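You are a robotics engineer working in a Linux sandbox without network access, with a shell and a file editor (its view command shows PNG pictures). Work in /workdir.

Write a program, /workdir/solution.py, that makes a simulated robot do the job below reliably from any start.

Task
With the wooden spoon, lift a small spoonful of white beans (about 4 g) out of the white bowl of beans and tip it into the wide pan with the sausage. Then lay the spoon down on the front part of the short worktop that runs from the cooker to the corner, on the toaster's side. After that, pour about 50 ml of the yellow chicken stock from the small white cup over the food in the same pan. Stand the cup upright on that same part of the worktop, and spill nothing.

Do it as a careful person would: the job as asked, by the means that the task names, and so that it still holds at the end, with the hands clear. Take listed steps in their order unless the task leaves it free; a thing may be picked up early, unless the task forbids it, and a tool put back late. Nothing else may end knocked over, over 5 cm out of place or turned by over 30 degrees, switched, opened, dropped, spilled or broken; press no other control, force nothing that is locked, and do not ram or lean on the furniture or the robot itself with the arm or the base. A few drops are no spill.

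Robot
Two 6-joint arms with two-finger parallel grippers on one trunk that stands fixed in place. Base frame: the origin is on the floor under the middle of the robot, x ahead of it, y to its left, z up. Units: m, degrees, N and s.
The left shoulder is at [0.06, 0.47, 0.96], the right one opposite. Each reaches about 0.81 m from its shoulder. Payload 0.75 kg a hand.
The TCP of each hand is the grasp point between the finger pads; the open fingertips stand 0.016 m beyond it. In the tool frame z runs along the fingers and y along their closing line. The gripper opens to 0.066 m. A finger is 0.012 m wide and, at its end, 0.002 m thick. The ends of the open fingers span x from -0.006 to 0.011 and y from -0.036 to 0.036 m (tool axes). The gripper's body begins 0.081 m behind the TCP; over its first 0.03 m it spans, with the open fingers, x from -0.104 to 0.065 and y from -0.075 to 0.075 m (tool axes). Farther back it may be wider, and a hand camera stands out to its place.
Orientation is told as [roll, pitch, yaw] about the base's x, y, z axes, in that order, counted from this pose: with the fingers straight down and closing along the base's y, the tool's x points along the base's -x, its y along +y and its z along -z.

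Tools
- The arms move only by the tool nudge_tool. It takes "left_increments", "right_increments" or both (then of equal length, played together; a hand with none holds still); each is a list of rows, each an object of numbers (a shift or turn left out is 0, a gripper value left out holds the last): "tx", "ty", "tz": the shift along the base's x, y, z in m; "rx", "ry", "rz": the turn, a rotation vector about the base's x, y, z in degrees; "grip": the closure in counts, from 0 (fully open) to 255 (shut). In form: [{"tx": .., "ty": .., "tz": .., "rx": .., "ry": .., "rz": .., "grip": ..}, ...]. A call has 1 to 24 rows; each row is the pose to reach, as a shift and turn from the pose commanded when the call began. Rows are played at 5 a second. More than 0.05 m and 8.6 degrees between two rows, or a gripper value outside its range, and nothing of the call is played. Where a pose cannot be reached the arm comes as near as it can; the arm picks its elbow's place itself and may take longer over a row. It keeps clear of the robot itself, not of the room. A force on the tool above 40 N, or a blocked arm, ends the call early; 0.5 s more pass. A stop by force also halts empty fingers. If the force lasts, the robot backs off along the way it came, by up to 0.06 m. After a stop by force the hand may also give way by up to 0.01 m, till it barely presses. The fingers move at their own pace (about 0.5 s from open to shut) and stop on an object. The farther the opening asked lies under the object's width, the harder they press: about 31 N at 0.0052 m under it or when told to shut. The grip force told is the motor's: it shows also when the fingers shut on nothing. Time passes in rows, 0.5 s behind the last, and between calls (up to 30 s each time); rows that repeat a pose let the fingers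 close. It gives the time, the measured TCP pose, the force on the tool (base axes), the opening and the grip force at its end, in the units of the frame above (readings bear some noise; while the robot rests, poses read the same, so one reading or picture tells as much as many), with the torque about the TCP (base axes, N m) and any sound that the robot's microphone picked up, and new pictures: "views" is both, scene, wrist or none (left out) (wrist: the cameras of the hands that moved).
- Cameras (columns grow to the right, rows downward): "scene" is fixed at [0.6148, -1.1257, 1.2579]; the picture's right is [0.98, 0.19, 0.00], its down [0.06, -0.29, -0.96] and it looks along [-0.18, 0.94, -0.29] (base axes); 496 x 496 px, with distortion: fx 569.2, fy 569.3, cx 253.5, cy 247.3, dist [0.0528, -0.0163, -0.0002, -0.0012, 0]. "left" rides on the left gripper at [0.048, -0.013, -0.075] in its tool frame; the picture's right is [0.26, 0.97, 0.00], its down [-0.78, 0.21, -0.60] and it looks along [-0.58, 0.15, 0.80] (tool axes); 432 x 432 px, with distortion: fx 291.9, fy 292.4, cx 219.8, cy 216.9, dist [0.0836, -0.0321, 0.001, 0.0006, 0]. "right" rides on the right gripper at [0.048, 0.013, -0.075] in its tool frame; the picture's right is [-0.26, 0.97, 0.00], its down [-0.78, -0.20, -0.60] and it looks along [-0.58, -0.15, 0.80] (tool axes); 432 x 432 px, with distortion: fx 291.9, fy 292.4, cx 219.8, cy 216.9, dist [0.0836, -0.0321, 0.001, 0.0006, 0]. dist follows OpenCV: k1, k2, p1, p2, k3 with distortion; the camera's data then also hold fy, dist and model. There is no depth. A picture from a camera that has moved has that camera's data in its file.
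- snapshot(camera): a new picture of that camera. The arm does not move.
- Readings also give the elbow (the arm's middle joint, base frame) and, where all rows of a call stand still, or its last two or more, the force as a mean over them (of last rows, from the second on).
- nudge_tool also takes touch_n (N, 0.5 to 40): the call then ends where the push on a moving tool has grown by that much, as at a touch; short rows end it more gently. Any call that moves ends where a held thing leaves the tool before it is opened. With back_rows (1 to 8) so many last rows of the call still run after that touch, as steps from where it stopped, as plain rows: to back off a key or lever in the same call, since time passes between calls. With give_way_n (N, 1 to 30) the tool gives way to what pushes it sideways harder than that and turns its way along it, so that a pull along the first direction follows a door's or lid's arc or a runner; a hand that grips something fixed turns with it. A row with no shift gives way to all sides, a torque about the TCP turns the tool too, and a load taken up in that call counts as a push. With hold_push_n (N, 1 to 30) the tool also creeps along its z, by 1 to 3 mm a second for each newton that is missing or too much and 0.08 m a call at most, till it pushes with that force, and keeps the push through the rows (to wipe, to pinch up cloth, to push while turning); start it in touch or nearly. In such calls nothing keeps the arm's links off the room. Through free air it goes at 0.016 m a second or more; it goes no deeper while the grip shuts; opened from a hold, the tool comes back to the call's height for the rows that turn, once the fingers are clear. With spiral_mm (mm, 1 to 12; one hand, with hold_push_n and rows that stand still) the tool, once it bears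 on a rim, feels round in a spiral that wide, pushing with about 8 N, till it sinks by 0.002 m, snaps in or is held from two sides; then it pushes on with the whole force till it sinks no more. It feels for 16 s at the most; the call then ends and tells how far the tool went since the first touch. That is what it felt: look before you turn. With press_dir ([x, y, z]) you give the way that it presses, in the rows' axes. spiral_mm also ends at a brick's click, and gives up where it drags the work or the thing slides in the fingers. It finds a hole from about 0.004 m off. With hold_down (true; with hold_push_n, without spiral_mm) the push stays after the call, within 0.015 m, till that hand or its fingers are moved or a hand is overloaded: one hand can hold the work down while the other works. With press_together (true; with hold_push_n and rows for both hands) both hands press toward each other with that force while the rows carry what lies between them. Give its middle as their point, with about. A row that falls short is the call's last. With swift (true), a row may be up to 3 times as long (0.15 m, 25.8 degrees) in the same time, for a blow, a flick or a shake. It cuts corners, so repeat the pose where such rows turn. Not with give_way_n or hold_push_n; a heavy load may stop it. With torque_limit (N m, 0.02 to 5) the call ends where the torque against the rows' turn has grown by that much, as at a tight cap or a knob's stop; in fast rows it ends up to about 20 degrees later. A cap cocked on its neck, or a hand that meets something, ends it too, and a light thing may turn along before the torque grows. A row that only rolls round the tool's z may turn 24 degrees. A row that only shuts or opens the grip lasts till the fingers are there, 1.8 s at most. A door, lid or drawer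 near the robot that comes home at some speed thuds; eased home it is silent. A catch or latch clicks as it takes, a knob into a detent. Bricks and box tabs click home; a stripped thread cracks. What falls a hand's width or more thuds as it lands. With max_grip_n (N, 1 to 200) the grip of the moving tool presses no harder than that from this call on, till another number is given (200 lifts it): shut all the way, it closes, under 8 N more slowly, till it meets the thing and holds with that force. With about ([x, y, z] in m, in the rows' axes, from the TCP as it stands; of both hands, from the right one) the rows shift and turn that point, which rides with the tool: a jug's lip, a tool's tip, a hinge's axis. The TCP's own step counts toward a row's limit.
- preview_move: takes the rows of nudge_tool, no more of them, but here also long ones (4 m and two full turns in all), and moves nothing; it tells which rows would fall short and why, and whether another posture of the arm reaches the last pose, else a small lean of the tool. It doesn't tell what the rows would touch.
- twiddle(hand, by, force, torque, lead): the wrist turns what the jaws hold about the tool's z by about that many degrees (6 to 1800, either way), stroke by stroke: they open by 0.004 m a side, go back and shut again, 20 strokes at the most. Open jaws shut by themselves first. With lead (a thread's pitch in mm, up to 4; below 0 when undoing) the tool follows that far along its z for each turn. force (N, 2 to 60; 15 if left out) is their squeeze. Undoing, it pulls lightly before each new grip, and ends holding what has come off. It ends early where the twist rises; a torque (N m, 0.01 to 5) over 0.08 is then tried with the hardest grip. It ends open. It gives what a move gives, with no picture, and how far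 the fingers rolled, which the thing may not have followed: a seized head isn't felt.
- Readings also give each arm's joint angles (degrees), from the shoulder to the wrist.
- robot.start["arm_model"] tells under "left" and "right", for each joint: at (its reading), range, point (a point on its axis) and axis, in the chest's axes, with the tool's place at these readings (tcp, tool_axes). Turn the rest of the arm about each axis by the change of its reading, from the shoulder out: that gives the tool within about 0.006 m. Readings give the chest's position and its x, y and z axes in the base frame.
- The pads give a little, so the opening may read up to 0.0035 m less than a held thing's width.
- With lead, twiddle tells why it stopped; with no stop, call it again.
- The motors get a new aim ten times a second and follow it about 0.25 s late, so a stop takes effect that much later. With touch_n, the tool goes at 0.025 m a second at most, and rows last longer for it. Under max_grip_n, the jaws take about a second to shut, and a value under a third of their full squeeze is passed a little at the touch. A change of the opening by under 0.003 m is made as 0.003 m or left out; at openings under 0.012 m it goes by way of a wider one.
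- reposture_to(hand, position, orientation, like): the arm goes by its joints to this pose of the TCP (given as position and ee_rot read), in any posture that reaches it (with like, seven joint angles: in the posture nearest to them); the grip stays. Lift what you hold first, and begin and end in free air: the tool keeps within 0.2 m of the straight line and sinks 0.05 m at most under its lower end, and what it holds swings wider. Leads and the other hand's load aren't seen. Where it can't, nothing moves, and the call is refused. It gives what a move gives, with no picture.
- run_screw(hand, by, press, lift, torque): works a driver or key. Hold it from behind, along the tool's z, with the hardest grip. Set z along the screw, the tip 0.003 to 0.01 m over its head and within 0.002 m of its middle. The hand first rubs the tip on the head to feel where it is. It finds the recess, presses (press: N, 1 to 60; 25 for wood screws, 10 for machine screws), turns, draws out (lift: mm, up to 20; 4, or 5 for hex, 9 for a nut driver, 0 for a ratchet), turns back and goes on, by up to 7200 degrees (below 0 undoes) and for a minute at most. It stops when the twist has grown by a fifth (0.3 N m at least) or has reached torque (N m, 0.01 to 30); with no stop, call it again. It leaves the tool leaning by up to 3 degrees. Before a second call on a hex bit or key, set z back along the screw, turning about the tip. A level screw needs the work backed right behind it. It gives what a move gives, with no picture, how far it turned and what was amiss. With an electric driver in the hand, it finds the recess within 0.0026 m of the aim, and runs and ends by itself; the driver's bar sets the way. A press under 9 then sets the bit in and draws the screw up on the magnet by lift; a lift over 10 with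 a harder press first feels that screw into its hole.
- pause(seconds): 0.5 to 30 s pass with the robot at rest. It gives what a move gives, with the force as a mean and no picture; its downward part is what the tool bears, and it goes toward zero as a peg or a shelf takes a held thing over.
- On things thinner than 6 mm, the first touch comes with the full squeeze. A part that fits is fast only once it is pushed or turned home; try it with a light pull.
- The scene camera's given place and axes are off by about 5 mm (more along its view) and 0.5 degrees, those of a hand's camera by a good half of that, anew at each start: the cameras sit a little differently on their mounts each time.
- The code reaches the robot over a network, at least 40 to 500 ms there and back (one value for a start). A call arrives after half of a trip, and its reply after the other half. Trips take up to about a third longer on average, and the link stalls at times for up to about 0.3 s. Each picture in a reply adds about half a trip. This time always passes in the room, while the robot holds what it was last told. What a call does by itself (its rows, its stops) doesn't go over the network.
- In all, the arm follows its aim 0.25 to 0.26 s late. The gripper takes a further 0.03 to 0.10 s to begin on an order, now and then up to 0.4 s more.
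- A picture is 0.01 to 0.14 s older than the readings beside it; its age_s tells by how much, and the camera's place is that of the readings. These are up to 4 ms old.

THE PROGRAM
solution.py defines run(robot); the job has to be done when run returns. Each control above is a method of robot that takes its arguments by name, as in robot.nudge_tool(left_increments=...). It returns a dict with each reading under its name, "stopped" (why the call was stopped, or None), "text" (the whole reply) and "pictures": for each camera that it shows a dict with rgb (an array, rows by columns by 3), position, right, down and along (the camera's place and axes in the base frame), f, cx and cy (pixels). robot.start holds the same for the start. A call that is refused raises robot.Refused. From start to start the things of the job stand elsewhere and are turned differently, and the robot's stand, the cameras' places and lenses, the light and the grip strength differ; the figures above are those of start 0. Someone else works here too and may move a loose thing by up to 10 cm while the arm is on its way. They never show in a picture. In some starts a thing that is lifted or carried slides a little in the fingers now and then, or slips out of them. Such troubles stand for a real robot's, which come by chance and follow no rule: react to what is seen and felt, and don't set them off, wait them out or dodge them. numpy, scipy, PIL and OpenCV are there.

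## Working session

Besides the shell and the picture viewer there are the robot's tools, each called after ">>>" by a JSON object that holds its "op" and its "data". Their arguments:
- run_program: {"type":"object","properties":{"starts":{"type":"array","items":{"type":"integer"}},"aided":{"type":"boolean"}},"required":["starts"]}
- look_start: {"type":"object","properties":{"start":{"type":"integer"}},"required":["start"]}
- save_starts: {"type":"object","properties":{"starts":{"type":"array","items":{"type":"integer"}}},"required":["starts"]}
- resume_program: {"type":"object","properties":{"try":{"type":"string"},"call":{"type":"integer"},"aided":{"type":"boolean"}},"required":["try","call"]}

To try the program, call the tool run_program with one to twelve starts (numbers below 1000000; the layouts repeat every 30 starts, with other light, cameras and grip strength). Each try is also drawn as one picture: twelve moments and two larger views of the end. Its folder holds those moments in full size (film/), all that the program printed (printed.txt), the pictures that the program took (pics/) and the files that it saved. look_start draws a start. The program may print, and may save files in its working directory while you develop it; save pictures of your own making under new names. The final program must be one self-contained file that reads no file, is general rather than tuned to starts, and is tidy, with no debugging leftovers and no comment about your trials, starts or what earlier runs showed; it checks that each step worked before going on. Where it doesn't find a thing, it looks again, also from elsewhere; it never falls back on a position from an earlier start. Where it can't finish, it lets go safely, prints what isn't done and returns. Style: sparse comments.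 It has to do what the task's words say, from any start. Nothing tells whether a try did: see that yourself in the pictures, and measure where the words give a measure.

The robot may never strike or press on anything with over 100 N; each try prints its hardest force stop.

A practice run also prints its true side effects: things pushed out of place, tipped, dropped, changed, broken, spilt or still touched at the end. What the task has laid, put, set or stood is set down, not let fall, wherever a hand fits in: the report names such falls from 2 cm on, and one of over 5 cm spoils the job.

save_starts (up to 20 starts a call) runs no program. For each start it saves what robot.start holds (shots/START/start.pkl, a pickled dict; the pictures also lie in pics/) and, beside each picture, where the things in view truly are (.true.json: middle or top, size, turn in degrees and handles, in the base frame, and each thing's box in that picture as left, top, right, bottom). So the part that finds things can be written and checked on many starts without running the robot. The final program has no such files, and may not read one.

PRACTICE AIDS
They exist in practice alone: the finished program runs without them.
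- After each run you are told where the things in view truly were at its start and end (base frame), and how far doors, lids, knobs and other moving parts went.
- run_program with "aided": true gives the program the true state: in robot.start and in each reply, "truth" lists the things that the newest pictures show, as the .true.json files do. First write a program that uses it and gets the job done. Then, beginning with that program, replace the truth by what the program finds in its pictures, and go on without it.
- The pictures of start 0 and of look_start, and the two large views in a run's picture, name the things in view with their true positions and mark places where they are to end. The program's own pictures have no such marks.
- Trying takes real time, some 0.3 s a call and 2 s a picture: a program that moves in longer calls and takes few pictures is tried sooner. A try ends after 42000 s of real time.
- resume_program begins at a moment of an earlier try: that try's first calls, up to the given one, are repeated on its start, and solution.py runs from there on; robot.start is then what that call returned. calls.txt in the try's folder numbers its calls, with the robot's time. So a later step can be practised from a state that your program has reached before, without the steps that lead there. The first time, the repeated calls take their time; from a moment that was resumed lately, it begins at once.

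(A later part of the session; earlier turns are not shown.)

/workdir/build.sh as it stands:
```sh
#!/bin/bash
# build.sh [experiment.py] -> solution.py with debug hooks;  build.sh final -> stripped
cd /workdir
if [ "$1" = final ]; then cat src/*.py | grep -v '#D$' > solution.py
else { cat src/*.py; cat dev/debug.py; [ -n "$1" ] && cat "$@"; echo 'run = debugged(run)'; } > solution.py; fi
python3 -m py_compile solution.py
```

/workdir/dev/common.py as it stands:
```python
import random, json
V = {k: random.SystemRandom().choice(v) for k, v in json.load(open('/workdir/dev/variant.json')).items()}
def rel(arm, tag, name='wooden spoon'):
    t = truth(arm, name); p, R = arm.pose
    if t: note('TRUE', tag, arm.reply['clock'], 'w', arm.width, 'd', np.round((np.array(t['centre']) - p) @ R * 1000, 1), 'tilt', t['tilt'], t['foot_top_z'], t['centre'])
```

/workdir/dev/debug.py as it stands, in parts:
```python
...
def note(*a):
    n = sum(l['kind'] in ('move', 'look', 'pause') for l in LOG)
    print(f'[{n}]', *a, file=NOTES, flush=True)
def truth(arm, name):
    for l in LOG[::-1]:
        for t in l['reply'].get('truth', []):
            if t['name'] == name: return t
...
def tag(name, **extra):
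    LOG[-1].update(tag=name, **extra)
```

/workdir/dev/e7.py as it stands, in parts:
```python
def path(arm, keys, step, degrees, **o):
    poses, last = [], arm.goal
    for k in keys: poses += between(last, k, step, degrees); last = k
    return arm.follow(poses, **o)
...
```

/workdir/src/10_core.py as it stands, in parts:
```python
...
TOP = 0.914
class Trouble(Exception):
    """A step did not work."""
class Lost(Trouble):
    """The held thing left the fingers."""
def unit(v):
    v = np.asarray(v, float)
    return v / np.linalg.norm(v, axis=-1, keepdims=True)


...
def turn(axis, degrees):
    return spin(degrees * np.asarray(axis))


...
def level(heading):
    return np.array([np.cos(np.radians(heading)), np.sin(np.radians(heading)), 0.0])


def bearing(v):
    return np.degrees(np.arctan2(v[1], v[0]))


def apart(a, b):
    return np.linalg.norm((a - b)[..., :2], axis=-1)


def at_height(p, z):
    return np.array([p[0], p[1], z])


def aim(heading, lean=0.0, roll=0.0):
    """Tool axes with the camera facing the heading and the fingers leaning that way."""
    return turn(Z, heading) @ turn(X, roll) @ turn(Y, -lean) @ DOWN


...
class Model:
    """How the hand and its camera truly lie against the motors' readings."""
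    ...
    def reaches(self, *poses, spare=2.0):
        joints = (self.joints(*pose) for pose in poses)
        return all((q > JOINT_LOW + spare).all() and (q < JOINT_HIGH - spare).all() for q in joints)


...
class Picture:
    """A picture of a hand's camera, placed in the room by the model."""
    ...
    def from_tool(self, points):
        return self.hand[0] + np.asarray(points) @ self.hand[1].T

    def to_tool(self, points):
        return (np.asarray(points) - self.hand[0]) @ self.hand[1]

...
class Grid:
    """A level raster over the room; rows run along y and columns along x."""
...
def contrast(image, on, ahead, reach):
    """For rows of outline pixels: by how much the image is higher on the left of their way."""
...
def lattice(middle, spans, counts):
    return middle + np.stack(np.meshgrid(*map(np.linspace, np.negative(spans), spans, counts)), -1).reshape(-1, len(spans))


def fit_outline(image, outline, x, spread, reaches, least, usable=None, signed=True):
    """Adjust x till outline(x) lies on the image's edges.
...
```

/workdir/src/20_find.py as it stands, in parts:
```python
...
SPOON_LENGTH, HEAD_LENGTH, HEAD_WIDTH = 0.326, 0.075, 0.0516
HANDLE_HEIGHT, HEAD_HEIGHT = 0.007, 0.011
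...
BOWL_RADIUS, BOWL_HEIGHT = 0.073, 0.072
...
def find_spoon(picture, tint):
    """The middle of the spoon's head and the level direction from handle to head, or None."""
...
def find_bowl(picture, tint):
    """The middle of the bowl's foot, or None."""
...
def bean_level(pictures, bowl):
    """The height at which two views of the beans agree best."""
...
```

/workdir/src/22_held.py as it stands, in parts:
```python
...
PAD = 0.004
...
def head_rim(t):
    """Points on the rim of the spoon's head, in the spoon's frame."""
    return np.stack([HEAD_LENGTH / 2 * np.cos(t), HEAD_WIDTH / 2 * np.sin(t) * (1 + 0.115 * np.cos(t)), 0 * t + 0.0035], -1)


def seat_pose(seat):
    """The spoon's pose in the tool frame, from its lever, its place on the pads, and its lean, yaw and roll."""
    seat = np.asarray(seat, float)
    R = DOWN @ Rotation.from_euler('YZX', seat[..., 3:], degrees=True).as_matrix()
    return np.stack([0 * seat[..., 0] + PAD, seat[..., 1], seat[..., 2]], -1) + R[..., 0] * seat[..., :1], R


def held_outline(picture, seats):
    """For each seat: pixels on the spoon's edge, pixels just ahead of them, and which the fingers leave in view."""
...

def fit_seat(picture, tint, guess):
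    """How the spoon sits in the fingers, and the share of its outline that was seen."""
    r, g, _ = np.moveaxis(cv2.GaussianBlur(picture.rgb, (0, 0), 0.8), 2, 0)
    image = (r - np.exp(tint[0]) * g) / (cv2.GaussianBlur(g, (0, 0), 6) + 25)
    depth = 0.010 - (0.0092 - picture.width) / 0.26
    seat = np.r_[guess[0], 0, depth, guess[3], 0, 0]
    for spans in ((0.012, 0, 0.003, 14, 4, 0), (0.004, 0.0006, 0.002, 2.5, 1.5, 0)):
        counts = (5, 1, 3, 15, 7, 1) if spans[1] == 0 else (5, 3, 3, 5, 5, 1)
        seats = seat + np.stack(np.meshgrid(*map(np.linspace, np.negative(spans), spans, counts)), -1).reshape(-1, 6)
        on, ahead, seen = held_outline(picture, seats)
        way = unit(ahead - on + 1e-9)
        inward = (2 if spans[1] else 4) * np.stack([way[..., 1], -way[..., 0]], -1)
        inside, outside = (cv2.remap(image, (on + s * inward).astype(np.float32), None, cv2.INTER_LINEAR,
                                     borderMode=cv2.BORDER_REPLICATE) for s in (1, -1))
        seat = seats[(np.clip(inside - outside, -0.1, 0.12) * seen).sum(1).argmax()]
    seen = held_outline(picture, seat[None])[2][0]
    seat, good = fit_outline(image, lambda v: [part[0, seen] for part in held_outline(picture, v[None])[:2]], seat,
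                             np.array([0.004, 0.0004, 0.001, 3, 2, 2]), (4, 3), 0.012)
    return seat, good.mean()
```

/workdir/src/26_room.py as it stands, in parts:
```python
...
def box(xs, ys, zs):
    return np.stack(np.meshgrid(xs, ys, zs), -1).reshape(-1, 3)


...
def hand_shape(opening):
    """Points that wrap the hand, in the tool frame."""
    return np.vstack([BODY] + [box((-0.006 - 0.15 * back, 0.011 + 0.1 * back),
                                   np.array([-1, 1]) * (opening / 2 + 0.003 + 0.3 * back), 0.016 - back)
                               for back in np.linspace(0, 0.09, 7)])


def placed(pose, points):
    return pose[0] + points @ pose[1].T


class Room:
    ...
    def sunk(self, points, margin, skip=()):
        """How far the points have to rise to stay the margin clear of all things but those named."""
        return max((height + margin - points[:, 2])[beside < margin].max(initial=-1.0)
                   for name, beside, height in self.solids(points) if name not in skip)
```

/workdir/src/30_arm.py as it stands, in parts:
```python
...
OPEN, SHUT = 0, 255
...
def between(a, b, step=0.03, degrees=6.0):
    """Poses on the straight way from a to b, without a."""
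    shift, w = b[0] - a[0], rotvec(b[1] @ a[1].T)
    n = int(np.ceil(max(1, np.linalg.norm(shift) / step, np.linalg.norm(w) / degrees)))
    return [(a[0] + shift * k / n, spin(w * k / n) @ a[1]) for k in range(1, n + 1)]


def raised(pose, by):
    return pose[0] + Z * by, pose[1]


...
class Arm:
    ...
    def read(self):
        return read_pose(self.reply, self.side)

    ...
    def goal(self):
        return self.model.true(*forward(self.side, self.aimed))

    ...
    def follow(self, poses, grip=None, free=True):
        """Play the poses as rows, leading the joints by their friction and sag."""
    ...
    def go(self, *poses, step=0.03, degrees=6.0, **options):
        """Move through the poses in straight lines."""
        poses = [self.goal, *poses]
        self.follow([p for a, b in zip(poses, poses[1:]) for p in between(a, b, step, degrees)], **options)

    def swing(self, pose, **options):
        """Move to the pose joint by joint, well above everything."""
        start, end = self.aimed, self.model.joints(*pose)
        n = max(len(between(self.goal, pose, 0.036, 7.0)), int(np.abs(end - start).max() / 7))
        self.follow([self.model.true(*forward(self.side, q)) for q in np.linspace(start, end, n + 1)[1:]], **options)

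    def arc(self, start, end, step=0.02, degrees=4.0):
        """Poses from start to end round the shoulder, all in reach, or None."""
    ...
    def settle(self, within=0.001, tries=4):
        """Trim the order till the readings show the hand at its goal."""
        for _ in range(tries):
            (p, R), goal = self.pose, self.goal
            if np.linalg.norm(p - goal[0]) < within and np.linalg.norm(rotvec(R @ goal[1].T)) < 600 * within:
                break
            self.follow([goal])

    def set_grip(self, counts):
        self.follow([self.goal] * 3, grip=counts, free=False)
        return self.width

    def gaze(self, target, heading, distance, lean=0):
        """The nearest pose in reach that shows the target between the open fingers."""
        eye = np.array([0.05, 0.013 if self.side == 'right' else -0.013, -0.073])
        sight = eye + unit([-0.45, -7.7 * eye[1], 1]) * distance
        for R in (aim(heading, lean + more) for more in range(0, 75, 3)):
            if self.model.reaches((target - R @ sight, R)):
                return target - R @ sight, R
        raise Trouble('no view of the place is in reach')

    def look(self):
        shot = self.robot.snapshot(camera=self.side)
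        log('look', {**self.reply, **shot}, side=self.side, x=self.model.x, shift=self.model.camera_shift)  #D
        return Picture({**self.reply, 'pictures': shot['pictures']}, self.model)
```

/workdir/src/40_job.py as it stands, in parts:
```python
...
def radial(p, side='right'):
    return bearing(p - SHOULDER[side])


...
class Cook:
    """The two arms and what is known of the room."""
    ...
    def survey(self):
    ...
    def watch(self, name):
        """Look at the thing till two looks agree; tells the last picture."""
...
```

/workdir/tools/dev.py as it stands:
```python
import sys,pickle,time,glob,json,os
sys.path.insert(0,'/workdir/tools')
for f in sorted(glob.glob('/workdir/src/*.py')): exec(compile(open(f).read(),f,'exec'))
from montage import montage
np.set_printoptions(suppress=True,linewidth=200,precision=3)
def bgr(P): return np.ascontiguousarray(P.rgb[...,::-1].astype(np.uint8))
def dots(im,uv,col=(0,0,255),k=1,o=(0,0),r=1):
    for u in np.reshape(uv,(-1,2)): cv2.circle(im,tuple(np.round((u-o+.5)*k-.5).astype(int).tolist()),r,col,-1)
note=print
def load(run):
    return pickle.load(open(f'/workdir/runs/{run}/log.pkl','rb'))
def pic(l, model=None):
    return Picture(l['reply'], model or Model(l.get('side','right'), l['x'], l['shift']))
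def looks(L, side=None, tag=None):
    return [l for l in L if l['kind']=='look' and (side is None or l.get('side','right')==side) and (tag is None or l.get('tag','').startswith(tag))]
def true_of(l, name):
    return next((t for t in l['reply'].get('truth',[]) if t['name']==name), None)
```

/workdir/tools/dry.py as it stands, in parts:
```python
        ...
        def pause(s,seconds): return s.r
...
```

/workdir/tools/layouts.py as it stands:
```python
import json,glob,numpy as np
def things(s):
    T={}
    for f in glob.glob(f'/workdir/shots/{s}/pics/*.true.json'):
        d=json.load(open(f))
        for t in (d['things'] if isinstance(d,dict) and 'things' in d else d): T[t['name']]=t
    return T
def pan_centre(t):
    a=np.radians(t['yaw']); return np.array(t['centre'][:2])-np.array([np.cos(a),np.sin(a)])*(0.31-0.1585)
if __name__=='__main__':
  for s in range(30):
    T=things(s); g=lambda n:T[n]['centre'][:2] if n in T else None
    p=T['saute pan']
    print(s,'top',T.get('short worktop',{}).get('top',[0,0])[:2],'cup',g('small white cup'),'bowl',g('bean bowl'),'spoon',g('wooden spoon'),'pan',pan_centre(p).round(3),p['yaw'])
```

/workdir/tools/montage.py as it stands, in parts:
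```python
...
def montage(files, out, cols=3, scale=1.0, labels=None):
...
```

```bash
cd /workdir && cat tools/montage.py; cat > /tmp/a.py <<'E'
exec(open('/workdir/tools/dev.py').read())
ims=[]
for run in ('010_start2','010_start3','010_start4'):
    L=load(run)
    a=looks(L,tag='load'); b=looks(L,tag='count')
    for x,y in list(zip(a,b))[:2]:
        ims+= [np.ascontiguousarray(np.asarray(x['reply']['pictures']['right']['rgb'],np.uint8)[...,::-1]), np.ascontiguousarray(np.asarray(y['reply']['pictures']['left']['rgb'],np.uint8)[...,::-1])]
cv2.imwrite('view/a.png',np.vstack([np.hstack([cv2.resize(i,(330,330),interpolation=cv2.INTER_AREA) for i in ims[k:k+4]]) for k in (0,4,8)]))
E
python3 /tmp/a.py; python3 - <<'E'
import sys; sys.path.insert(0,'/workdir/tools')
from layouts import things
import numpy as np
for s in range(30):
    T=things(s); print(s,*[np.round(T[k]['centre'][:2],2) for k in ('wooden spoon','bean bowl','small white cup','saute pan')], T['wooden spoon'].get('turn'))
E
```

```text
import sys, numpy as np, cv2
def montage(files, out, cols=3, scale=1.0, labels=None):
    ims=[]
    for i,f in enumerate(files):
        im=cv2.imread(f) if isinstance(f,str) else f.copy()
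        im=cv2.resize(im,None,fx=scale,fy=scale,interpolation=cv2.INTER_CUBIC if scale>1 else cv2.INTER_AREA)
        lab=labels[i] if labels else (f[-30:] if isinstance(f,str) else str(i))
        cv2.putText(im,lab,(3,14),0,0.45,(0,255,255),1)
        ims.append(im)
    h=max(i.shape[0] for i in ims); w=max(i.shape[1] for i in ims)
    rows=(len(ims)+cols-1)//cols
    M=np.zeros((rows*h,cols*w,3),np.uint8)
    for k,im in enumerate(ims):
        r,c=divmod(k,cols); M[r*h:r*h+im.shape[0],c*w:c*w+im.shape[1]]=im
    cv2.imwrite(out,M)
if __name__=='__main__':
    montage(sys.argv[4:],sys.argv[1],int(sys.argv[2]),float(sys.argv[3]))
0 [ 0.4  -0.35] [ 0.53 -0.48] [ 0.51 -0.33] [0.46 0.05] None
1 [ 0.35 -0.35] [ 0.48 -0.34] [ 0.47 -0.23] [0.4  0.05] None
2 [ 0.35 -0.35] [ 0.48 -0.55] [ 0.49 -0.28] [0.4  0.05] None
3 [ 0.35 -0.35] [ 0.48 -0.44] [ 0.52 -0.26] [0.4  0.05] None
4 [ 0.35 -0.4 ] [ 0.48 -0.49] [ 0.5  -0.28] [ 0.32 -0.01] None
5 [ 0.35 -0.35] [ 0.48 -0.51] [ 0.44 -0.33] [0.4  0.05] None
6 [ 0.35 -0.35] [ 0.48 -0.44] [ 0.5  -0.23] [0.48 0.08] None
7 [ 0.34 -0.4 ] [ 0.48 -0.48] [ 0.5  -0.28] [0.4  0.05] None
8 [ 0.35 -0.4 ] [ 0.48 -0.41] [ 0.45 -0.25] [0.37 0.06] None
9 [ 0.35 -0.42] [ 0.48 -0.46] [ 0.45 -0.32] [0.4  0.05] None
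10 [ 0.45 -0.35] [ 0.58 -0.44] [ 0.6  -0.18] [0.43 0.05] None
11 [ 0.35 -0.35] [ 0.48 -0.44] [ 0.45 -0.18] [0.34 0.11] None
12 [ 0.35 -0.35] [ 0.48 -0.48] [ 0.5  -0.29] [0.4  0.05] None
13 [ 0.35 -0.35] [ 0.49 -0.47] [ 0.51 -0.3 ] [0.4  0.05] None
14 [ 0.35 -0.4 ] [ 0.47 -0.49] [ 0.5  -0.35] [0.4 0. ] None
15 [ 0.35 -0.38] [ 0.49 -0.46] [ 0.46 -0.29] [0.48 0.03] None
16 [ 0.4  -0.35] [ 0.54 -0.42] [ 0.56 -0.29] [0.46 0.05] None
17 [ 0.35 -0.35] [ 0.48 -0.44] [ 0.52 -0.32] [0.53 0.11] None
18 [ 0.34 -0.42] [ 0.48 -0.43] [ 0.46 -0.29] [0.4  0.05] None
19 [ 0.4  -0.35] [ 0.53 -0.43] [ 0.53 -0.29] [0.42 0.1 ] None
20 [ 0.4  -0.35] [ 0.53 -0.48] [ 0.51 -0.28] [0.59 0.05] None
21 [ 0.35 -0.35] [ 0.48 -0.44] [ 0.47 -0.31] [0.49 0.05] None
22 [ 0.4 -0.3] [ 0.53 -0.44] [ 0.59 -0.28] [0.37 0.06] None
23 [ 0.4  -0.35] [ 0.53 -0.52] [ 0.54 -0.36] [0.46 0.05] None
24 [ 0.35 -0.35] [ 0.49 -0.38] [ 0.45 -0.22] [0.48 0.05] None
25 [ 0.4  -0.35] [ 0.54 -0.48] [ 0.48 -0.28] [0.46 0.05] None
26 [ 0.35 -0.35] [ 0.48 -0.44] [ 0.48 -0.28] [0.34 0.03] None
27 [ 0.35 -0.35] [ 0.48 -0.4 ] [ 0.48 -0.27] [0.4  0.05] None
28 [ 0.35 -0.32] [ 0.49 -0.44] [ 0.52 -0.27] [0.3  0.09] None
29 [ 0.41 -0.37] [ 0.53 -0.44] [ 0.52 -0.17] [0.4  0.07] None
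```

View /workdir/view/a.png

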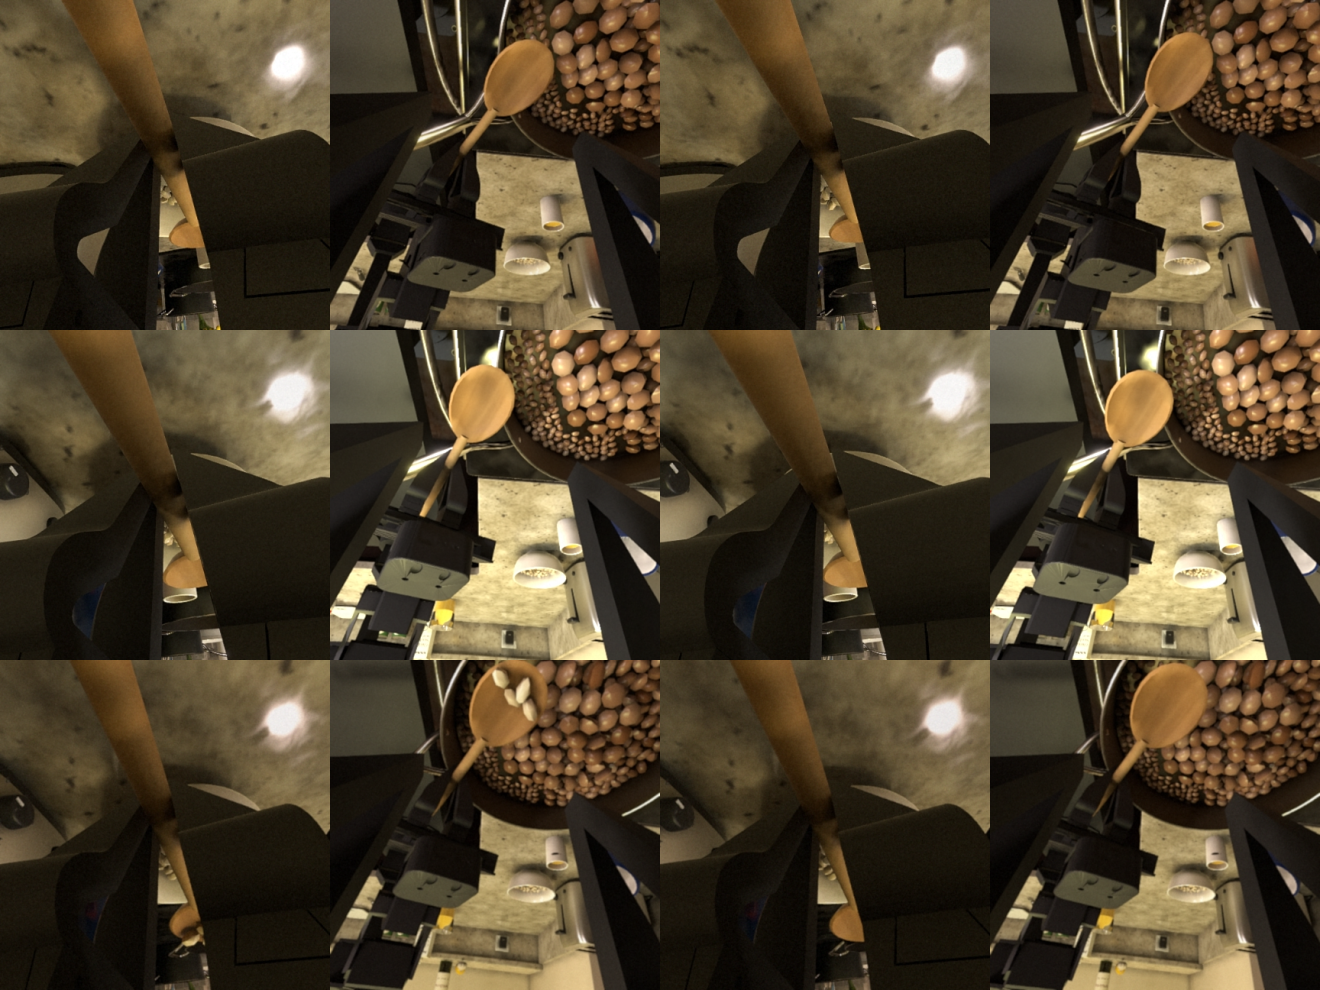

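```bash
cd /workdir && cat > /tmp/seat.py <<'E'
exec(open('/workdir/tools/dev.py').read())
import sys
def true_seat(P,t):
    c=P.to_tool(t['centre']); h=P.to_tool(t['handles'][0]); d=unit(c-h)
    k=(PAD-c[0])/d[0]; on=c+d*k
    return np.array([0.1255-k,on[1],on[2],np.degrees(np.arctan2(d[2],-d[0])),np.degrees(np.arcsin(d[1]))])
ims=[];E=[]
for run in sys.argv[1:]:
    L=load(run); tint=pic(looks(L,side='right')[0]).tint() if 0 else None
    first=[l for l in L if l['kind']=='look'][0]
    tint=Picture(L[0]['reply'],Model('right')).tint()
    guess=np.array([0.11,0,0,20,0,0.])
    for l in looks(L,side='right'):
        if l.get('tag') not in ('empty','load','station','dumped'): continue
        P=pic(l); t=true_of(l,'wooden spoon')
        t0=time.time(); s,g=fit_seat(P,tint,guess); dt=time.time()-t0; guess=s
        ts=true_seat(P,t) if t else None
        if t: E.append(np.r_[(s[:3]-ts[:3])*1000,s[3:5]-ts[3:5],s[5],g])
        im=bgr(P); on,ah,seen=held_outline(P,s[None]); dots(im,on[0][seen[0]]); ims.append(im[130:,150:330])
    E=np.array(E); print(run,len(E),'mean',E.mean(0),'sd',E.std(0),'dt',round(dt,2),'last',s); E=[]
montage(ims[::3][:16],'/workdir/view/a.png',8,1.0)
E
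python3 /tmp/seat.py 010_start2 010_start3 010_start4 010_start7
```

```text
010_start2 16 mean [-3.22   3.548  1.031 -1.151  0.023  2.114  0.622] sd [10.033  2.918  5.549  6.878  1.775  2.347  0.143] dt 0.15 last [ 0.096 -0.    -0.017 47.778 -4.552  6.399]
010_start3 16 mean [-0.871  1.449  5.782 -1.245 -2.159  1.468  0.549] sd [11.16   9.366  9.543  1.418  0.789  2.454  0.173] dt 0.14 last [ 0.126 -0.    -0.03  11.736 -1.936  0.534]
010_start4 16 mean [-9.566 -1.674 -0.112 -0.566 -1.062  2.398  0.758] sd [6.958 6.548 4.564 0.59  0.463 1.41  0.116] dt 0.13 last [ 0.111  0.001 -0.007  7.588  0.068  2.141]
010_start7 16 mean [12.688  5.448  5.565 -3.19  -2.205  3.669  0.488] sd [19.48   3.276  6.729  6.046  1.602  3.791  0.226] dt 0.15 last [ 0.162 -0.001 -0.029 15.042 -3.387 -0.115]
```

View /workdir/view/a.png

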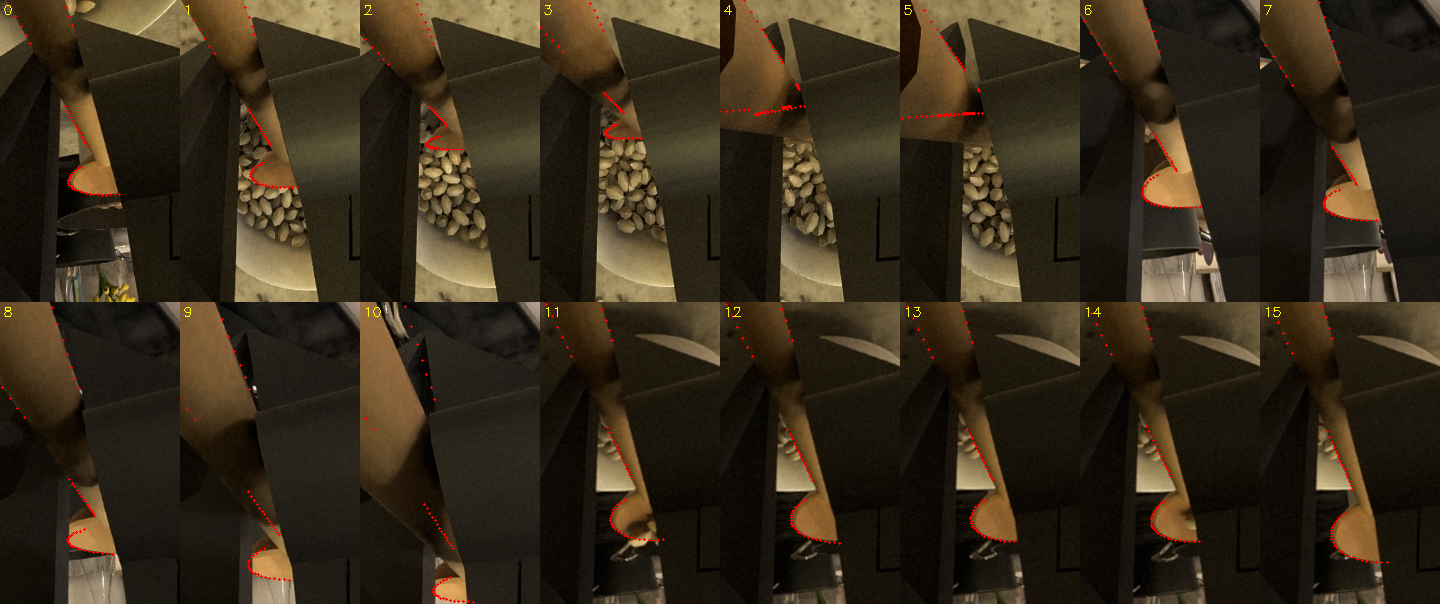

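```bash
cd /workdir && ls runs/010_start3/film | head -20; python3 - <<'E'
import sys,glob,json; sys.path.insert(0,'tools')
from montage import montage
import pickle,numpy as np
fs=[f'shots/{s}/pics/000_scene.png' for s in (1,2,10,16,22,28)]
fs=[f for f in fs]
import os
print([os.path.exists(f) for f in fs], os.listdir('shots/1/pics'))
montage(fs,'view/a.png',3,0.9)
P=np.array([pickle.load(open(f'shots/{s}/start.pkl','rb'))['pictures']['scene']['position'] for s in range(30)])
print(P.round(2).tolist())
E
```

```text
00_0s.png
01_20s.png
02_33s.png
03_52s.png
04_68s.png
05_87s.png
06_103s.png
07_126s.png
08_151s.png
09_184s.png
10_207s.png
11_246s.png
[True, True, True, True, True, True] ['000_scene.png', '000_left.json', '000_left.png', '000_scene.json', '000_scene.true.json', '000_right.true.json', '000_right.png', '000_left.true.json', '000_right.json']
[[0.61, -1.13, 1.26], [0.45, 1.23, 1.66], [0.11, -1.03, 1.47], [-0.03, -1.04, 1.3], [-0.18, -1.09, 1.25], [-0.59, -0.36, 1.45], [-0.47, -0.38, 1.41], [0.54, -1.1, 1.36], [0.42, -1.19, 1.3], [0.31, -1.08, 1.47], [0.56, -1.15, 1.24], [0.25, -1.11, 1.42], [0.34, -1.12, 1.29], [0.53, -1.12, 1.28], [-0.2, -0.98, 1.33], [0.46, -1.09, 1.32], [-0.12, -0.97, 1.34], [0.43, -1.08, 1.34], [-0.61, -0.39, 1.33], [-0.18, -1.36, 1.28], [-0.06, -0.94, 1.23], [0.33, -1.09, 1.34], [0.62, -1.08, 1.44], [0.18, -1.1, 1.31], [-0.79, -0.57, 1.46], [0.48, 0.96, 1.31], [0.36, -1.12, 1.38], [0.38, -1.06, 1.53], [-1.36, -0.8, 1.49], [-0.14, -0.99, 1.34]]
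```

View /workdir/view/a.png

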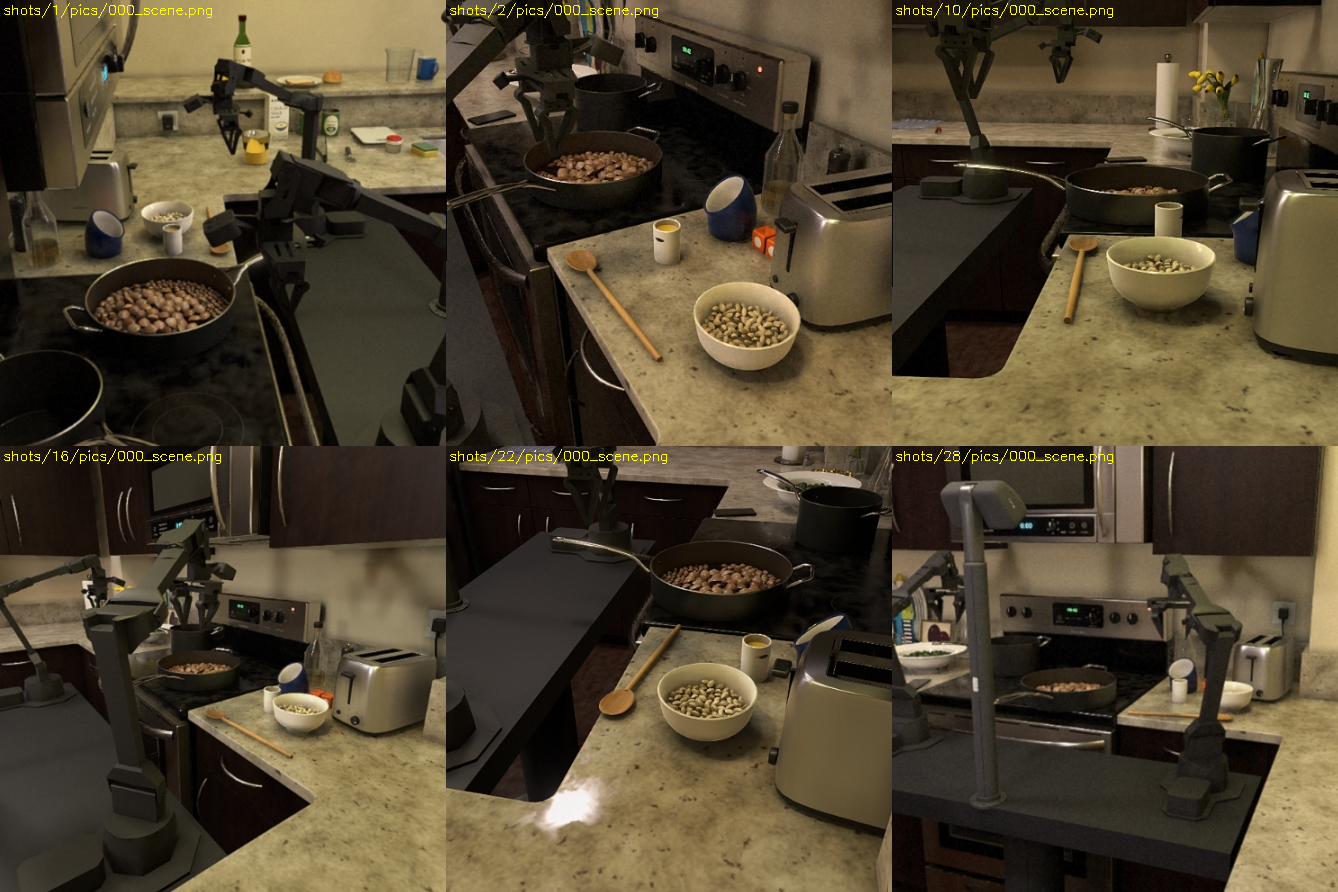

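```bash
cd /workdir && python3 - <<'E'
import re
s=open('src/30_arm.py').read()
old=s[s.index("    def gaze(self"):s.index("    def look(self)")]
new='''    def sight(self, distance, ahead):
        """The point in the tool frame that the camera shows so far off, so far ahead of the fingers' way."""
        eye = np.array([0.05, 0.013 if self.side == 'right' else -0.013, -0.073])
        return eye + unit([-ahead, -7.7 * eye[1], 1]) * distance

    def gaze(self, target, heading, distance, lean=0, ahead=0.45):
        """The steepest pose in reach that shows the target, by default between the open fingertips."""
        for R in (aim(heading, lean + more) for more in range(0, 75, 3)):
            pose = target - R @ self.sight(distance, ahead), R
            if self.model.reaches(pose):
                return pose
        raise Trouble('no view of the place is in reach')

'''
open('src/30_arm.py','w').write(s.replace(old,new))
s=open('src/22_held.py').read()
old=s[s.index("def fit_seat("):]
new='''def fit_seat(picture, tint, guess):
    """How the spoon sits in the fingers, and the share of its outline that was seen."""
    r, g, _ = np.moveaxis(cv2.GaussianBlur(picture.rgb, (0, 0), 0.8), 2, 0)
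    image = (r - np.exp(tint[0]) * g) / (cv2.GaussianBlur(g, (0, 0), 6) + 25)
    seat = np.r_[guess[0], 0, seat_depth(picture.width), guess[3], 0, 0]
    for reach, spans, counts in ((4, (0.012, 0, 0.003, 14, 4, 0), (5, 1, 3, 15, 7, 1)),
                                 (2, (0.004, 0.0006, 0.002, 2.5, 1.5, 0), (5, 3, 3, 5, 5, 1))):
        seats = lattice(seat, spans, counts)
        on, ahead, seen = held_outline(picture, seats)
        seat = seats[(np.clip(contrast(image, on, ahead, reach), -0.1, 0.12) * seen).sum(1).argmax()]
    seen = held_outline(picture, seat[None])[2][0]
    seat, good = fit_outline(image, lambda v: [part[0, seen] for part in held_outline(picture, v[None])[:2]], seat,
                             np.array([0.004, 0.0004, 0.001, 3, 2, 2]), (4, 3), 0.012)
    return seat, good.mean()
'''
s=s.replace(old,new).replace('''def seat_pose(seat):''','''def seat_depth(opening):
    """The fingers close in toward their tips, so the opening tells how deep the handle lies."""
    return 0.010 - (0.0092 - opening) / 0.26


def seat_pose(seat):''')
open('src/22_held.py','w').write(s)
E
cat > src/50_beans.py <<'E'


class Beans:
    """Spooning from the bowl."""

    LEVER, CARRY, RIM = 0.11, 1.04, TOP + BOWL_HEIGHT
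    TIP = head_rim(0.0)
    SHAPE = np.vstack([head_rim(np.radians(np.arange(0, 360, 30))), [0, 0, -0.008],
                       box(np.linspace(HEAD_LENGTH / 2 - SPOON_LENGTH, -0.04, 18), (-0.005, 0.005), -0.005)])

    def __init__(self, cook):
        self.cook, self.arm, self.helper, self.room = cook, cook.arm, cook.helper, cook.room
        self.seat = self.seen_seat = self.level = None

    def holding(self, point, heading, pitch=0, roll=0, part=np.zeros(3), seat=None):
        """The hand's pose that puts this part of the spoon at the point."""
        at, axes = seat_pose(self.seat if seat is None else seat)
        R = turn(Z, heading) @ turn(Y, pitch) @ turn(X, roll)
        return point - R @ part - R @ axes.T @ at, R @ axes.T

    def points(self, pose):
        return placed(pose, np.vstack([hand_shape(0.012), placed(seat_pose(self.seat), self.SHAPE)]))

    def fits(self, poses, margin, skip=()):
        return (self.arm.model.reaches(*poses)
                and all(self.room.sunk(self.points(pose), margin, skip) <= 0 for pose in poses))

    def carry(self, pose):
        """Bring the spoon to the pose over everything in between."""
        arm = self.arm
        for rise in np.arange(0, 0.15, 0.01):
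            low = min(arm.goal[0][2], pose[0][2]) + rise
            start, end = (raised(p, max(0, low - p[0][2])) for p in (arm.goal, pose))
            poses = arm.arc(start, end)
            if poses and all(self.room.sunk(self.points(p), 0.015) <= 0 for p in poses):
                ends = [between(a, b, 0.015) if b[0][2] != a[0][2] else [] for a, b in ((arm.goal, start), (end, pose))]
                return arm.follow(ends[0] + poses + ends[1])
        raise Trouble('there is no free way for the spoon')

    def take(self):
        """Pinch the handle on the worktop and lift the spoon."""
        arm, room = self.arm, self.room
        self.seat = np.array([self.LEVER, 0, 0.010, 0, 0, 0])
        for _ in range(5):
            self.cook.watch('spoon')
            for height in (0.11, 0.05, 0.025):
                head, way = room.spoon
                grip = self.holding(at_height(head, TOP + 0.005), bearing(way))
                (arm.swing if height > 0.1 else arm.go)(raised(grip, height), grip=100)
                arm.settle(0.003, 1)
                room.spoon = find_spoon(arm.look(), self.cook.tint) or room.spoon
                tag('spoon'); note('spoon', height, room.spoon[0] - head)  #D
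                if apart(room.spoon[0], head) > 0.01:
                    break
            else:
                grip = self.holding(at_height(room.spoon[0], TOP + 0.005), bearing(room.spoon[1]))
                arm.go(raised(grip, 0.008), step=0.012)
                arm.settle(0.0015, 2)
                arm.go(grip, step=0.004, free=False)
                if 0.006 < arm.set_grip(SHUT) < 0.014:
                    room.spoon = None
                    arm.go(raised(grip, self.CARRY - TOP), step=0.015)
                    self.check_seat(True)
                    return
                arm.set_grip(100)
            arm.go(raised(grip, 0.12))
        raise Trouble('the spoon could not be gripped')

    def check_seat(self, anew=False):
        """Look how the spoon sits in the fingers; tells whether it has slid."""
        if self.arm.width < 0.001:
            raise Lost('the spoon left the fingers')
        picture = self.arm.look()
        seat, seen = fit_seat(picture, self.cook.tint, self.seat)
        tag('seat', seat=self.seat); note('seat', anew, seat, seen, self.arm.width); true_tip(self, picture, seat)  #D
        slid = seen > 0.4 and (anew or (np.abs(seat - self.seen_seat)[[0, 2, 3]] > [0.008, 0.003, 2]).any())
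        if slid:
            self.seat = self.seen_seat = seat * [1, 0, 1, 1, 1, 0]
        elif anew:
            self.seen_seat = self.seat
        return slid

    def sight_bowl(self):
        """Look at the bowl past the spoon's handle till two looks agree."""
        arm, room = self.arm, self.room
        for distance in (0.18, 0.26):
            self.carry(arm.gaze(room.bowl + Z * BOWL_HEIGHT, radial(room.bowl) + 55, distance, 5, 0.2))
            found = find_bowl(arm.look(), self.cook.tint)
            tag('bowl', bowl=room.bowl); note('bowl', distance, found, truth(arm, 'bean bowl')['centre'])  #D
            if found is not None:
                room.bowl = found

    def plan_rest(self, seat):
        """Where the spoon can lie across the bowl's rim: the middle of its head, and its heading."""
        bowl = self.room.bowl
        for margin in (0.02, 0.012, 0.006, 0.002):
            for heading, aside in product(sorted(range(-130, 141, 5), key=lambda h: abs(h - 65)), (0.005, 0.015, 0.03)):
                head = at_height(bowl + level(heading) * 0.12 + level(heading + 90) * aside * np.sign(heading), self.RIM + 0.007)
                poses = [self.holding(head + Z * h, heading, seat=s) for h in (0, 0.035) for s in (self.seat, seat)]
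                if self.fits(poses[:1], margin, ['bowl']) and self.arm.model.reaches(*poses):
                    note('rest', margin, heading, aside)  #D
                    return head, heading
        raise Trouble('there is no room to rest the spoon on the bowl')

    def reseat(self, lean):
        """Rest the spoon across the bowl and take its handle deep between the fingers."""
        arm = self.arm
        seat = np.array([self.LEVER, 0, -0.001, lean, 0, 0])
        head, heading = self.plan_rest(seat)
        self.carry(self.holding(head + Z * 0.035, heading))
        self.check_seat()
        arm.go(self.holding(head + Z * 0.008, heading), step=0.015)
        arm.settle(0.0015, 2)
        arm.go(self.holding(head, heading), step=0.004, free=False)
        arm.set_grip(200)
        self.seat = seat
        arm.go(self.holding(head - Z * 0.002, heading), step=0.006, degrees=4)
        arm.settle(0.0015, 2)
        arm.set_grip(SHUT)
        arm.go(self.holding(head + Z * 0.035, heading), step=0.012)
        self.check_seat(True)

    def dig(self, heading, keys):
        """Poses for the spoon's tip at so far past the bowl's middle, so high and so steep."""
        return [self.holding(at_height(self.room.bowl + level(heading) * u, z), heading, pitch, part=self.TIP)
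                for u, z, pitch in keys]

    def stroke(self, depth):
        top, low = self.level, max(self.level - depth, TOP + 0.013)
        return ((-0.02, top + 0.02, 42), (0, low, 42), (0.03, low + 0.002, 33), (0.04, top, 20), (0.04, top + 0.025, 10),
                (0.04, self.RIM + 0.02, 0))

    def plan_scoop(self):
        """The heading in which the hand has room for the stroke."""
        for margin in (0.02, 0.008):
            for heading in sorted(range(-120, 121, 5), key=lambda h: abs(h - 60)):
                if self.fits(self.dig(heading, (*self.stroke(0.03), (0.04, self.CARRY, 0))), margin, ['bowl']):
                    return heading
        raise Trouble('there is no room to spoon from the bowl')

    def scoop(self, heading, depth):
        arm = self.arm
        self.carry(*self.dig(heading, [(0.04, self.CARRY - 0.01, 0)]))
        arm.go(*self.dig(heading, self.stroke(depth)[:1]))
        if self.check_seat():
            arm.go(*self.dig(heading, self.stroke(depth)[:1]))
        arm.settle(0.0015, 2)
        arm.go(*self.dig(heading, self.stroke(depth)[1:]), step=0.005, degrees=2.5, free=False)
        self.check_seat()

    def shed(self, heading, pitch):
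        """Dip the spoon's tip over the bowl, so that loose beans fall back."""
        self.arm.go(*self.dig(heading, [(0.02, self.RIM + 0.02, 0), (0.01, self.RIM - 0.004, pitch)]), step=0.01, degrees=3)
        self.cook.robot.pause(seconds=0.5)
        self.arm.go(*self.dig(heading, [(0.03, self.RIM + 0.02, -3), (0.04, self.CARRY, 0)]), step=0.01, degrees=3)

    def tipped(self, plan, share):
        """The hand's pose with the spoon's head over the spot, so far tipped and as low as is safe."""
        spot, heading, pitch, roll = plan
        pose = self.holding(at_height(spot, 0.975), heading, share * pitch, share * roll)
        return raised(pose, max(0, self.room.sunk(self.points(pose), 0.018)))

    def station(self, plan):
        return self.holding(at_height(plan[0], self.CARRY), plan[1])

    def plan_tip(self):
        """The spot, heading, pitch and roll that empty the spoon low over the food."""
        pan, plans = self.room.pan, []
        out = radial(pan)
        for aside, (pitch, roll) in product((-30, -15, 0, 15, 30), ((0, 70), (15, 68), (30, 65), (0, -70), (15, -68), (30, -65))):
            for back in np.arange(0, 0.111, 0.01):
                plan = pan - level(out) * back, out + aside, pitch, roll
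                poses = [self.station(plan), *(self.tipped(plan, share) for share in (1, 0.66, 0.33))]
                if self.arm.model.reaches(*poses):
                    heights = [placed(pose, seat_pose(self.seat)[0])[2] for pose in poses[1:3]]
                    plans.append((np.mean(heights) + 0.4 * back + 0.0002 * abs(aside), plan))
                    break
        if not plans:
            raise Trouble('the pan is out of reach')
        cost, plan = min(plans, key=lambda plan: plan[0])
        note('TIP', round(cost, 3), round(apart(plan[0], pan), 2), round(plan[1] - out), plan[2:])  #D
        return plan

    def overlook(self, spot):
        """The left hand's pose for a view down on the spoon's head."""
        for lean in range(45, 75, 5):
            R = aim(radial(spot, 'left'), lean) @ turn(Z, 140)
            pose = at_height(spot, self.CARRY) - R @ self.helper.sight(0.25, 0.6), R
            if self.helper.model.reaches(pose):
                return pose
        raise Trouble('no view of the spoon is in reach')

    def lay(self):
        """Lay the spoon on a free spot of the worktop's front part."""
        arm, room = self.arm, self.room
        self.check_seat()
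        spots = Grid(room.front + 0.06, room.front + 0.23, room.side - 0.32, room.side - 0.19, 0.015).points(TOP + 0.008)
        spots = sorted(spots.reshape(-1, 3), key=lambda s: apart(s, np.array([room.front + 0.06, room.side - 0.28, 0])))
        for margin, heading, spot in product((0.025, 0.012), (90, 80, 100), spots):
            head = spot + level(heading) * (SPOON_LENGTH - HEAD_LENGTH) / 2
            pose = self.holding(head, heading)
            if (self.fits([pose, raised(pose, self.CARRY - TOP)], margin) and self.points(pose)[:, 0].min() > room.front - 0.03
                    and room.sunk(placed(pose, hand_shape(0.04)), margin / 2) <= 0):
                break
        else:
            raise Trouble('there is no room for the spoon on the worktop')
        self.carry(self.holding(at_height(head, self.CARRY), heading))
        arm.go(self.holding(head + Z * 0.04, heading), step=0.02)
        self.check_seat()
        pose = self.holding(head, heading)
        pose = raised(pose, TOP - placed(pose, hand_shape(0.01))[:, 2].min())
        arm.go(raised(pose, 0.008), step=0.012)
        arm.settle(0.0015, 2)
        arm.go(pose, step=0.004, free=False)
        for counts in (225, 210, 195, 100):
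            arm.follow([pose], grip=counts, free=False)
        self.seat, room.spoon = None, (at_height(head, TOP + HEAD_HEIGHT), level(heading))
        arm.go(raised(pose, 0.12), step=0.02)
E
cat >> dev/common.py <<'E'
def true_tip(self, P, seat):
    t = truth(None, 'wooden spoon')
    if not t: return
    c = np.array(t['centre']); d = unit(c - t['handles'][0]); tip = c + d * 0.163
    f = lambda s: np.round((P.from_tool(placed(seat_pose(s), X * 0.0375)) - tip) * 1000).astype(int)
    note('TIPERR fit', f(seat), 'held', f(self.seat), 'pitch', round(-np.degrees(np.arcsin(d[2])), 1), round(-np.degrees(np.arcsin((P.hand[1] @ seat_pose(seat)[1])[2, 0])), 1))
E
cat > dev/e10.py <<'E'
def run(robot):
    print(V)
    cook = Cook(robot); cook.survey(); arm, room = cook.arm, cook.room
    b = Beans(cook)
    views = [cook.watch('bowl')]
    arm.swing(arm.gaze(room.bowl + Z * 0.05, radial(room.bowl) + 55, 0.2, -3)); views.append(arm.look())
    b.level = bean_level(views, room.bowl) or 0.955
    b.take(); b.sight_bowl(); b.reseat(V['lean'])
    rng = random.SystemRandom()
    for k in range(V['n']):
        if arm.width < 0.0042 or abs(b.seat[3] - V['lean']) > 9: b.reseat(V['lean'])
        heading = b.plan_scoop(); plan = b.plan_tip()
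        D, S = rng.choice(V['D'][0:]), rng.choice(V['S'])
        cook.helper.swing(b.overlook(plan[0]))
        if k == 0: cook.helper.look(); tag('back')
        b.scoop(heading, D); b.shed(heading, S)
        b.carry(b.station(plan)); b.check_seat()
        cook.helper.look(); tag('count', D=D, S=S, head=placed(arm.pose, seat_pose(b.seat)[0]), R=arm.pose[1] @ seat_pose(b.seat)[1])
        if k < V['n'] - 1:
            b.carry(*b.dig(heading, [(0.04, b.CARRY, 0)])); arm.go(*b.dig(heading, [(0.0, b.level + 0.025, 45)]), step=0.015, degrees=4); arm.go(*b.dig(heading, [(0.04, b.CARRY, 0)])); b.check_seat()
    arm.go(*[b.tipped(plan, s) for s in (0.33, 0.66, 1)], step=0.015, degrees=5); robot.pause(seconds=0.5)
    cook.helper.look(); tag('tipped')
    arm.go(*[b.tipped(plan, s) for s in (0.66, 0.33)], b.station(plan))
    cook.helper.look(); tag('count', D=0, S=0, head=placed(arm.pose, seat_pose(b.seat)[0]), R=arm.pose[1] @ seat_pose(b.seat)[1])
    b.lay()
E
echo '{"extra":[0],"rate":[2.0],"lean":[15],"n":[2],"D":[[0.022,0.027]],"S":[[15,20,25]]}' > dev/variant.json
cat > tools/dry_stubs.py <<'E'
G.update(true_tip=lambda *a:None, truth=lambda *a:{'centre':0}, rel=lambda *a,**k:None, find_spoon=lambda *a:W['spoon'], find_bowl=lambda *a:W['bowl'])
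E
./build.sh dev/common.py dev/e10.py && OMP_NUM_THREADS=1 python3 tools/dry.py 'range(30)' '[0]' 'rest|TIP' | cut -c1-260
```

```text
0,16,19,20,22,23,25,29 Trouble('there is no free way for the spoon') [('sight_bowl', 1003), ('carry', 954)]  
1 ok (np.float64(0.013), ['reseat', 'set_grip'])  rest 0.02 120 0.03 TIP 1.034 0.09 -15 (30, 65) TIP 1.034 0.09 -15 (30, 65)
2 Trouble('there is no free way for the spoon') [('carry', 954)] (np.float64(0.013), ['reseat', 'set_grip'])  rest 0.02 65 0.015 TIP 1.034 0.09 -15 (30, 65)
3 Trouble('there is no free way for the spoon') [('carry', 954)] (np.float64(0.013), ['reseat', 'set_grip'])  rest 0.02 85 0.03 TIP 1.027 0.08 -15 (30, 65)
4 ok (np.float64(0.013), ['reseat', 'set_grip'])  rest 0.02 65 0.015 TIP 0.985 0.0 0 (30, 65) TIP 0.985 0.0 0 (30, 65)
5,7,9 Trouble('there is no free way for the spoon') [('carry', 954)] (np.float64(0.013), ['reseat', 'set_grip'])  rest 0.02 65 0.015 TIP 1.027 0.08 -15 (30, 65)
6 ok (np.float64(0.013), ['reseat', 'set_grip'])  rest 0.02 65 0.015 TIP 0.988 0.0 -15 (30, 65) TIP 0.988 0.0 -15 (30, 65)
8 Trouble('there is no free way for the spoon') [('carry', 954)] (np.float64(0.013), ['reseat', 'set_grip'])  rest 0.02 65 0.015 TIP 1.006 0.03 -15 (30, 65)
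10 Trouble('a pose is out of reach') [('go', 774), ('follow', 745)] (np.float64(0.013), ['reseat', 'set_grip'])  rest 0.02 70 0.03 TIP 1.024 0.07 -15 (30, 65)
11 Trouble('there is no free way for the spoon') [('carry', 954)] (np.float64(0.013), ['reseat', 'set_grip'])  rest 0.02 65 0.015 TIP 1.013 0.05 -15 (30, 65)
12 Trouble('there is no free way for the spoon') [('carry', 954)] (np.float64(0.013), ['reseat', 'set_grip'])  rest 0.02 60 0.03 TIP 1.027 0.08 -15 (30, 65)
13 Trouble('there is no free way for the spoon') [('carry', 954)] (np.float64(0.013), ['reseat', 'set_grip'])  rest 0.02 95 0.03 TIP 1.027 0.08 -15 (30, 65)
14 Trouble('there is no free way for the spoon') [('carry', 954)] (np.float64(0.013), ['reseat', 'set_grip'])  rest 0.02 100 0.03 TIP 1.01 0.04 -15 (30, 65)
15 Trouble('there is no free way for the spoon') [('carry', 954)] (np.float64(0.013), ['reseat', 'set_grip'])  rest 0.02 60 0.03 TIP 1.042 0.09 15 (30, -65)
17 ok (np.float64(0.013), ['reseat', 'set_grip'])  rest 0.02 95 0.03 TIP 1.007 0.03 15 (30, -65) TIP 1.007 0.03 15 (30, -65)
18 Trouble('there is no free way for the spoon') [('carry', 954)] (np.float64(0.013), ['reseat', 'set_grip'])  rest 0.02 55 0.03 TIP 1.027 0.08 -15 (30, 65)
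21 ok (np.float64(0.013), ['reseat', 'set_grip'])  rest 0.02 115 0.03 TIP 0.988 0.0 -15 (30, 65) TIP 0.988 0.0 -15 (30, 65)
24 Trouble('there is no free way for the spoon') [('carry', 954)] (np.float64(0.013), ['reseat', 'set_grip'])  rest 0.02 65 0.03 TIP 1.076 0.11 15 (15, -68)
26 Trouble('there is no free way for the spoon') [('carry', 954)] (np.float64(0.013), ['reseat', 'set_grip'])  rest 0.02 105 0.03 TIP 0.988 0.0 -15 (30, 65)
27 Trouble('there is no free way for the spoon') [('carry', 954)] (np.float64(0.013), ['reseat', 'set_grip'])  rest 0.02 110 0.03 TIP 1.027 0.08 -15 (30, 65)
28 Trouble('there is no free way for the spoon') [('carry', 954)] (np.float64(0.013), ['reseat', 'set_grip'])  rest 0.02 90 0.03 TIP 0.992 0.01 -15 (30, 65)
30 runs 30 bad; rows 260.0 calls 61.0
```

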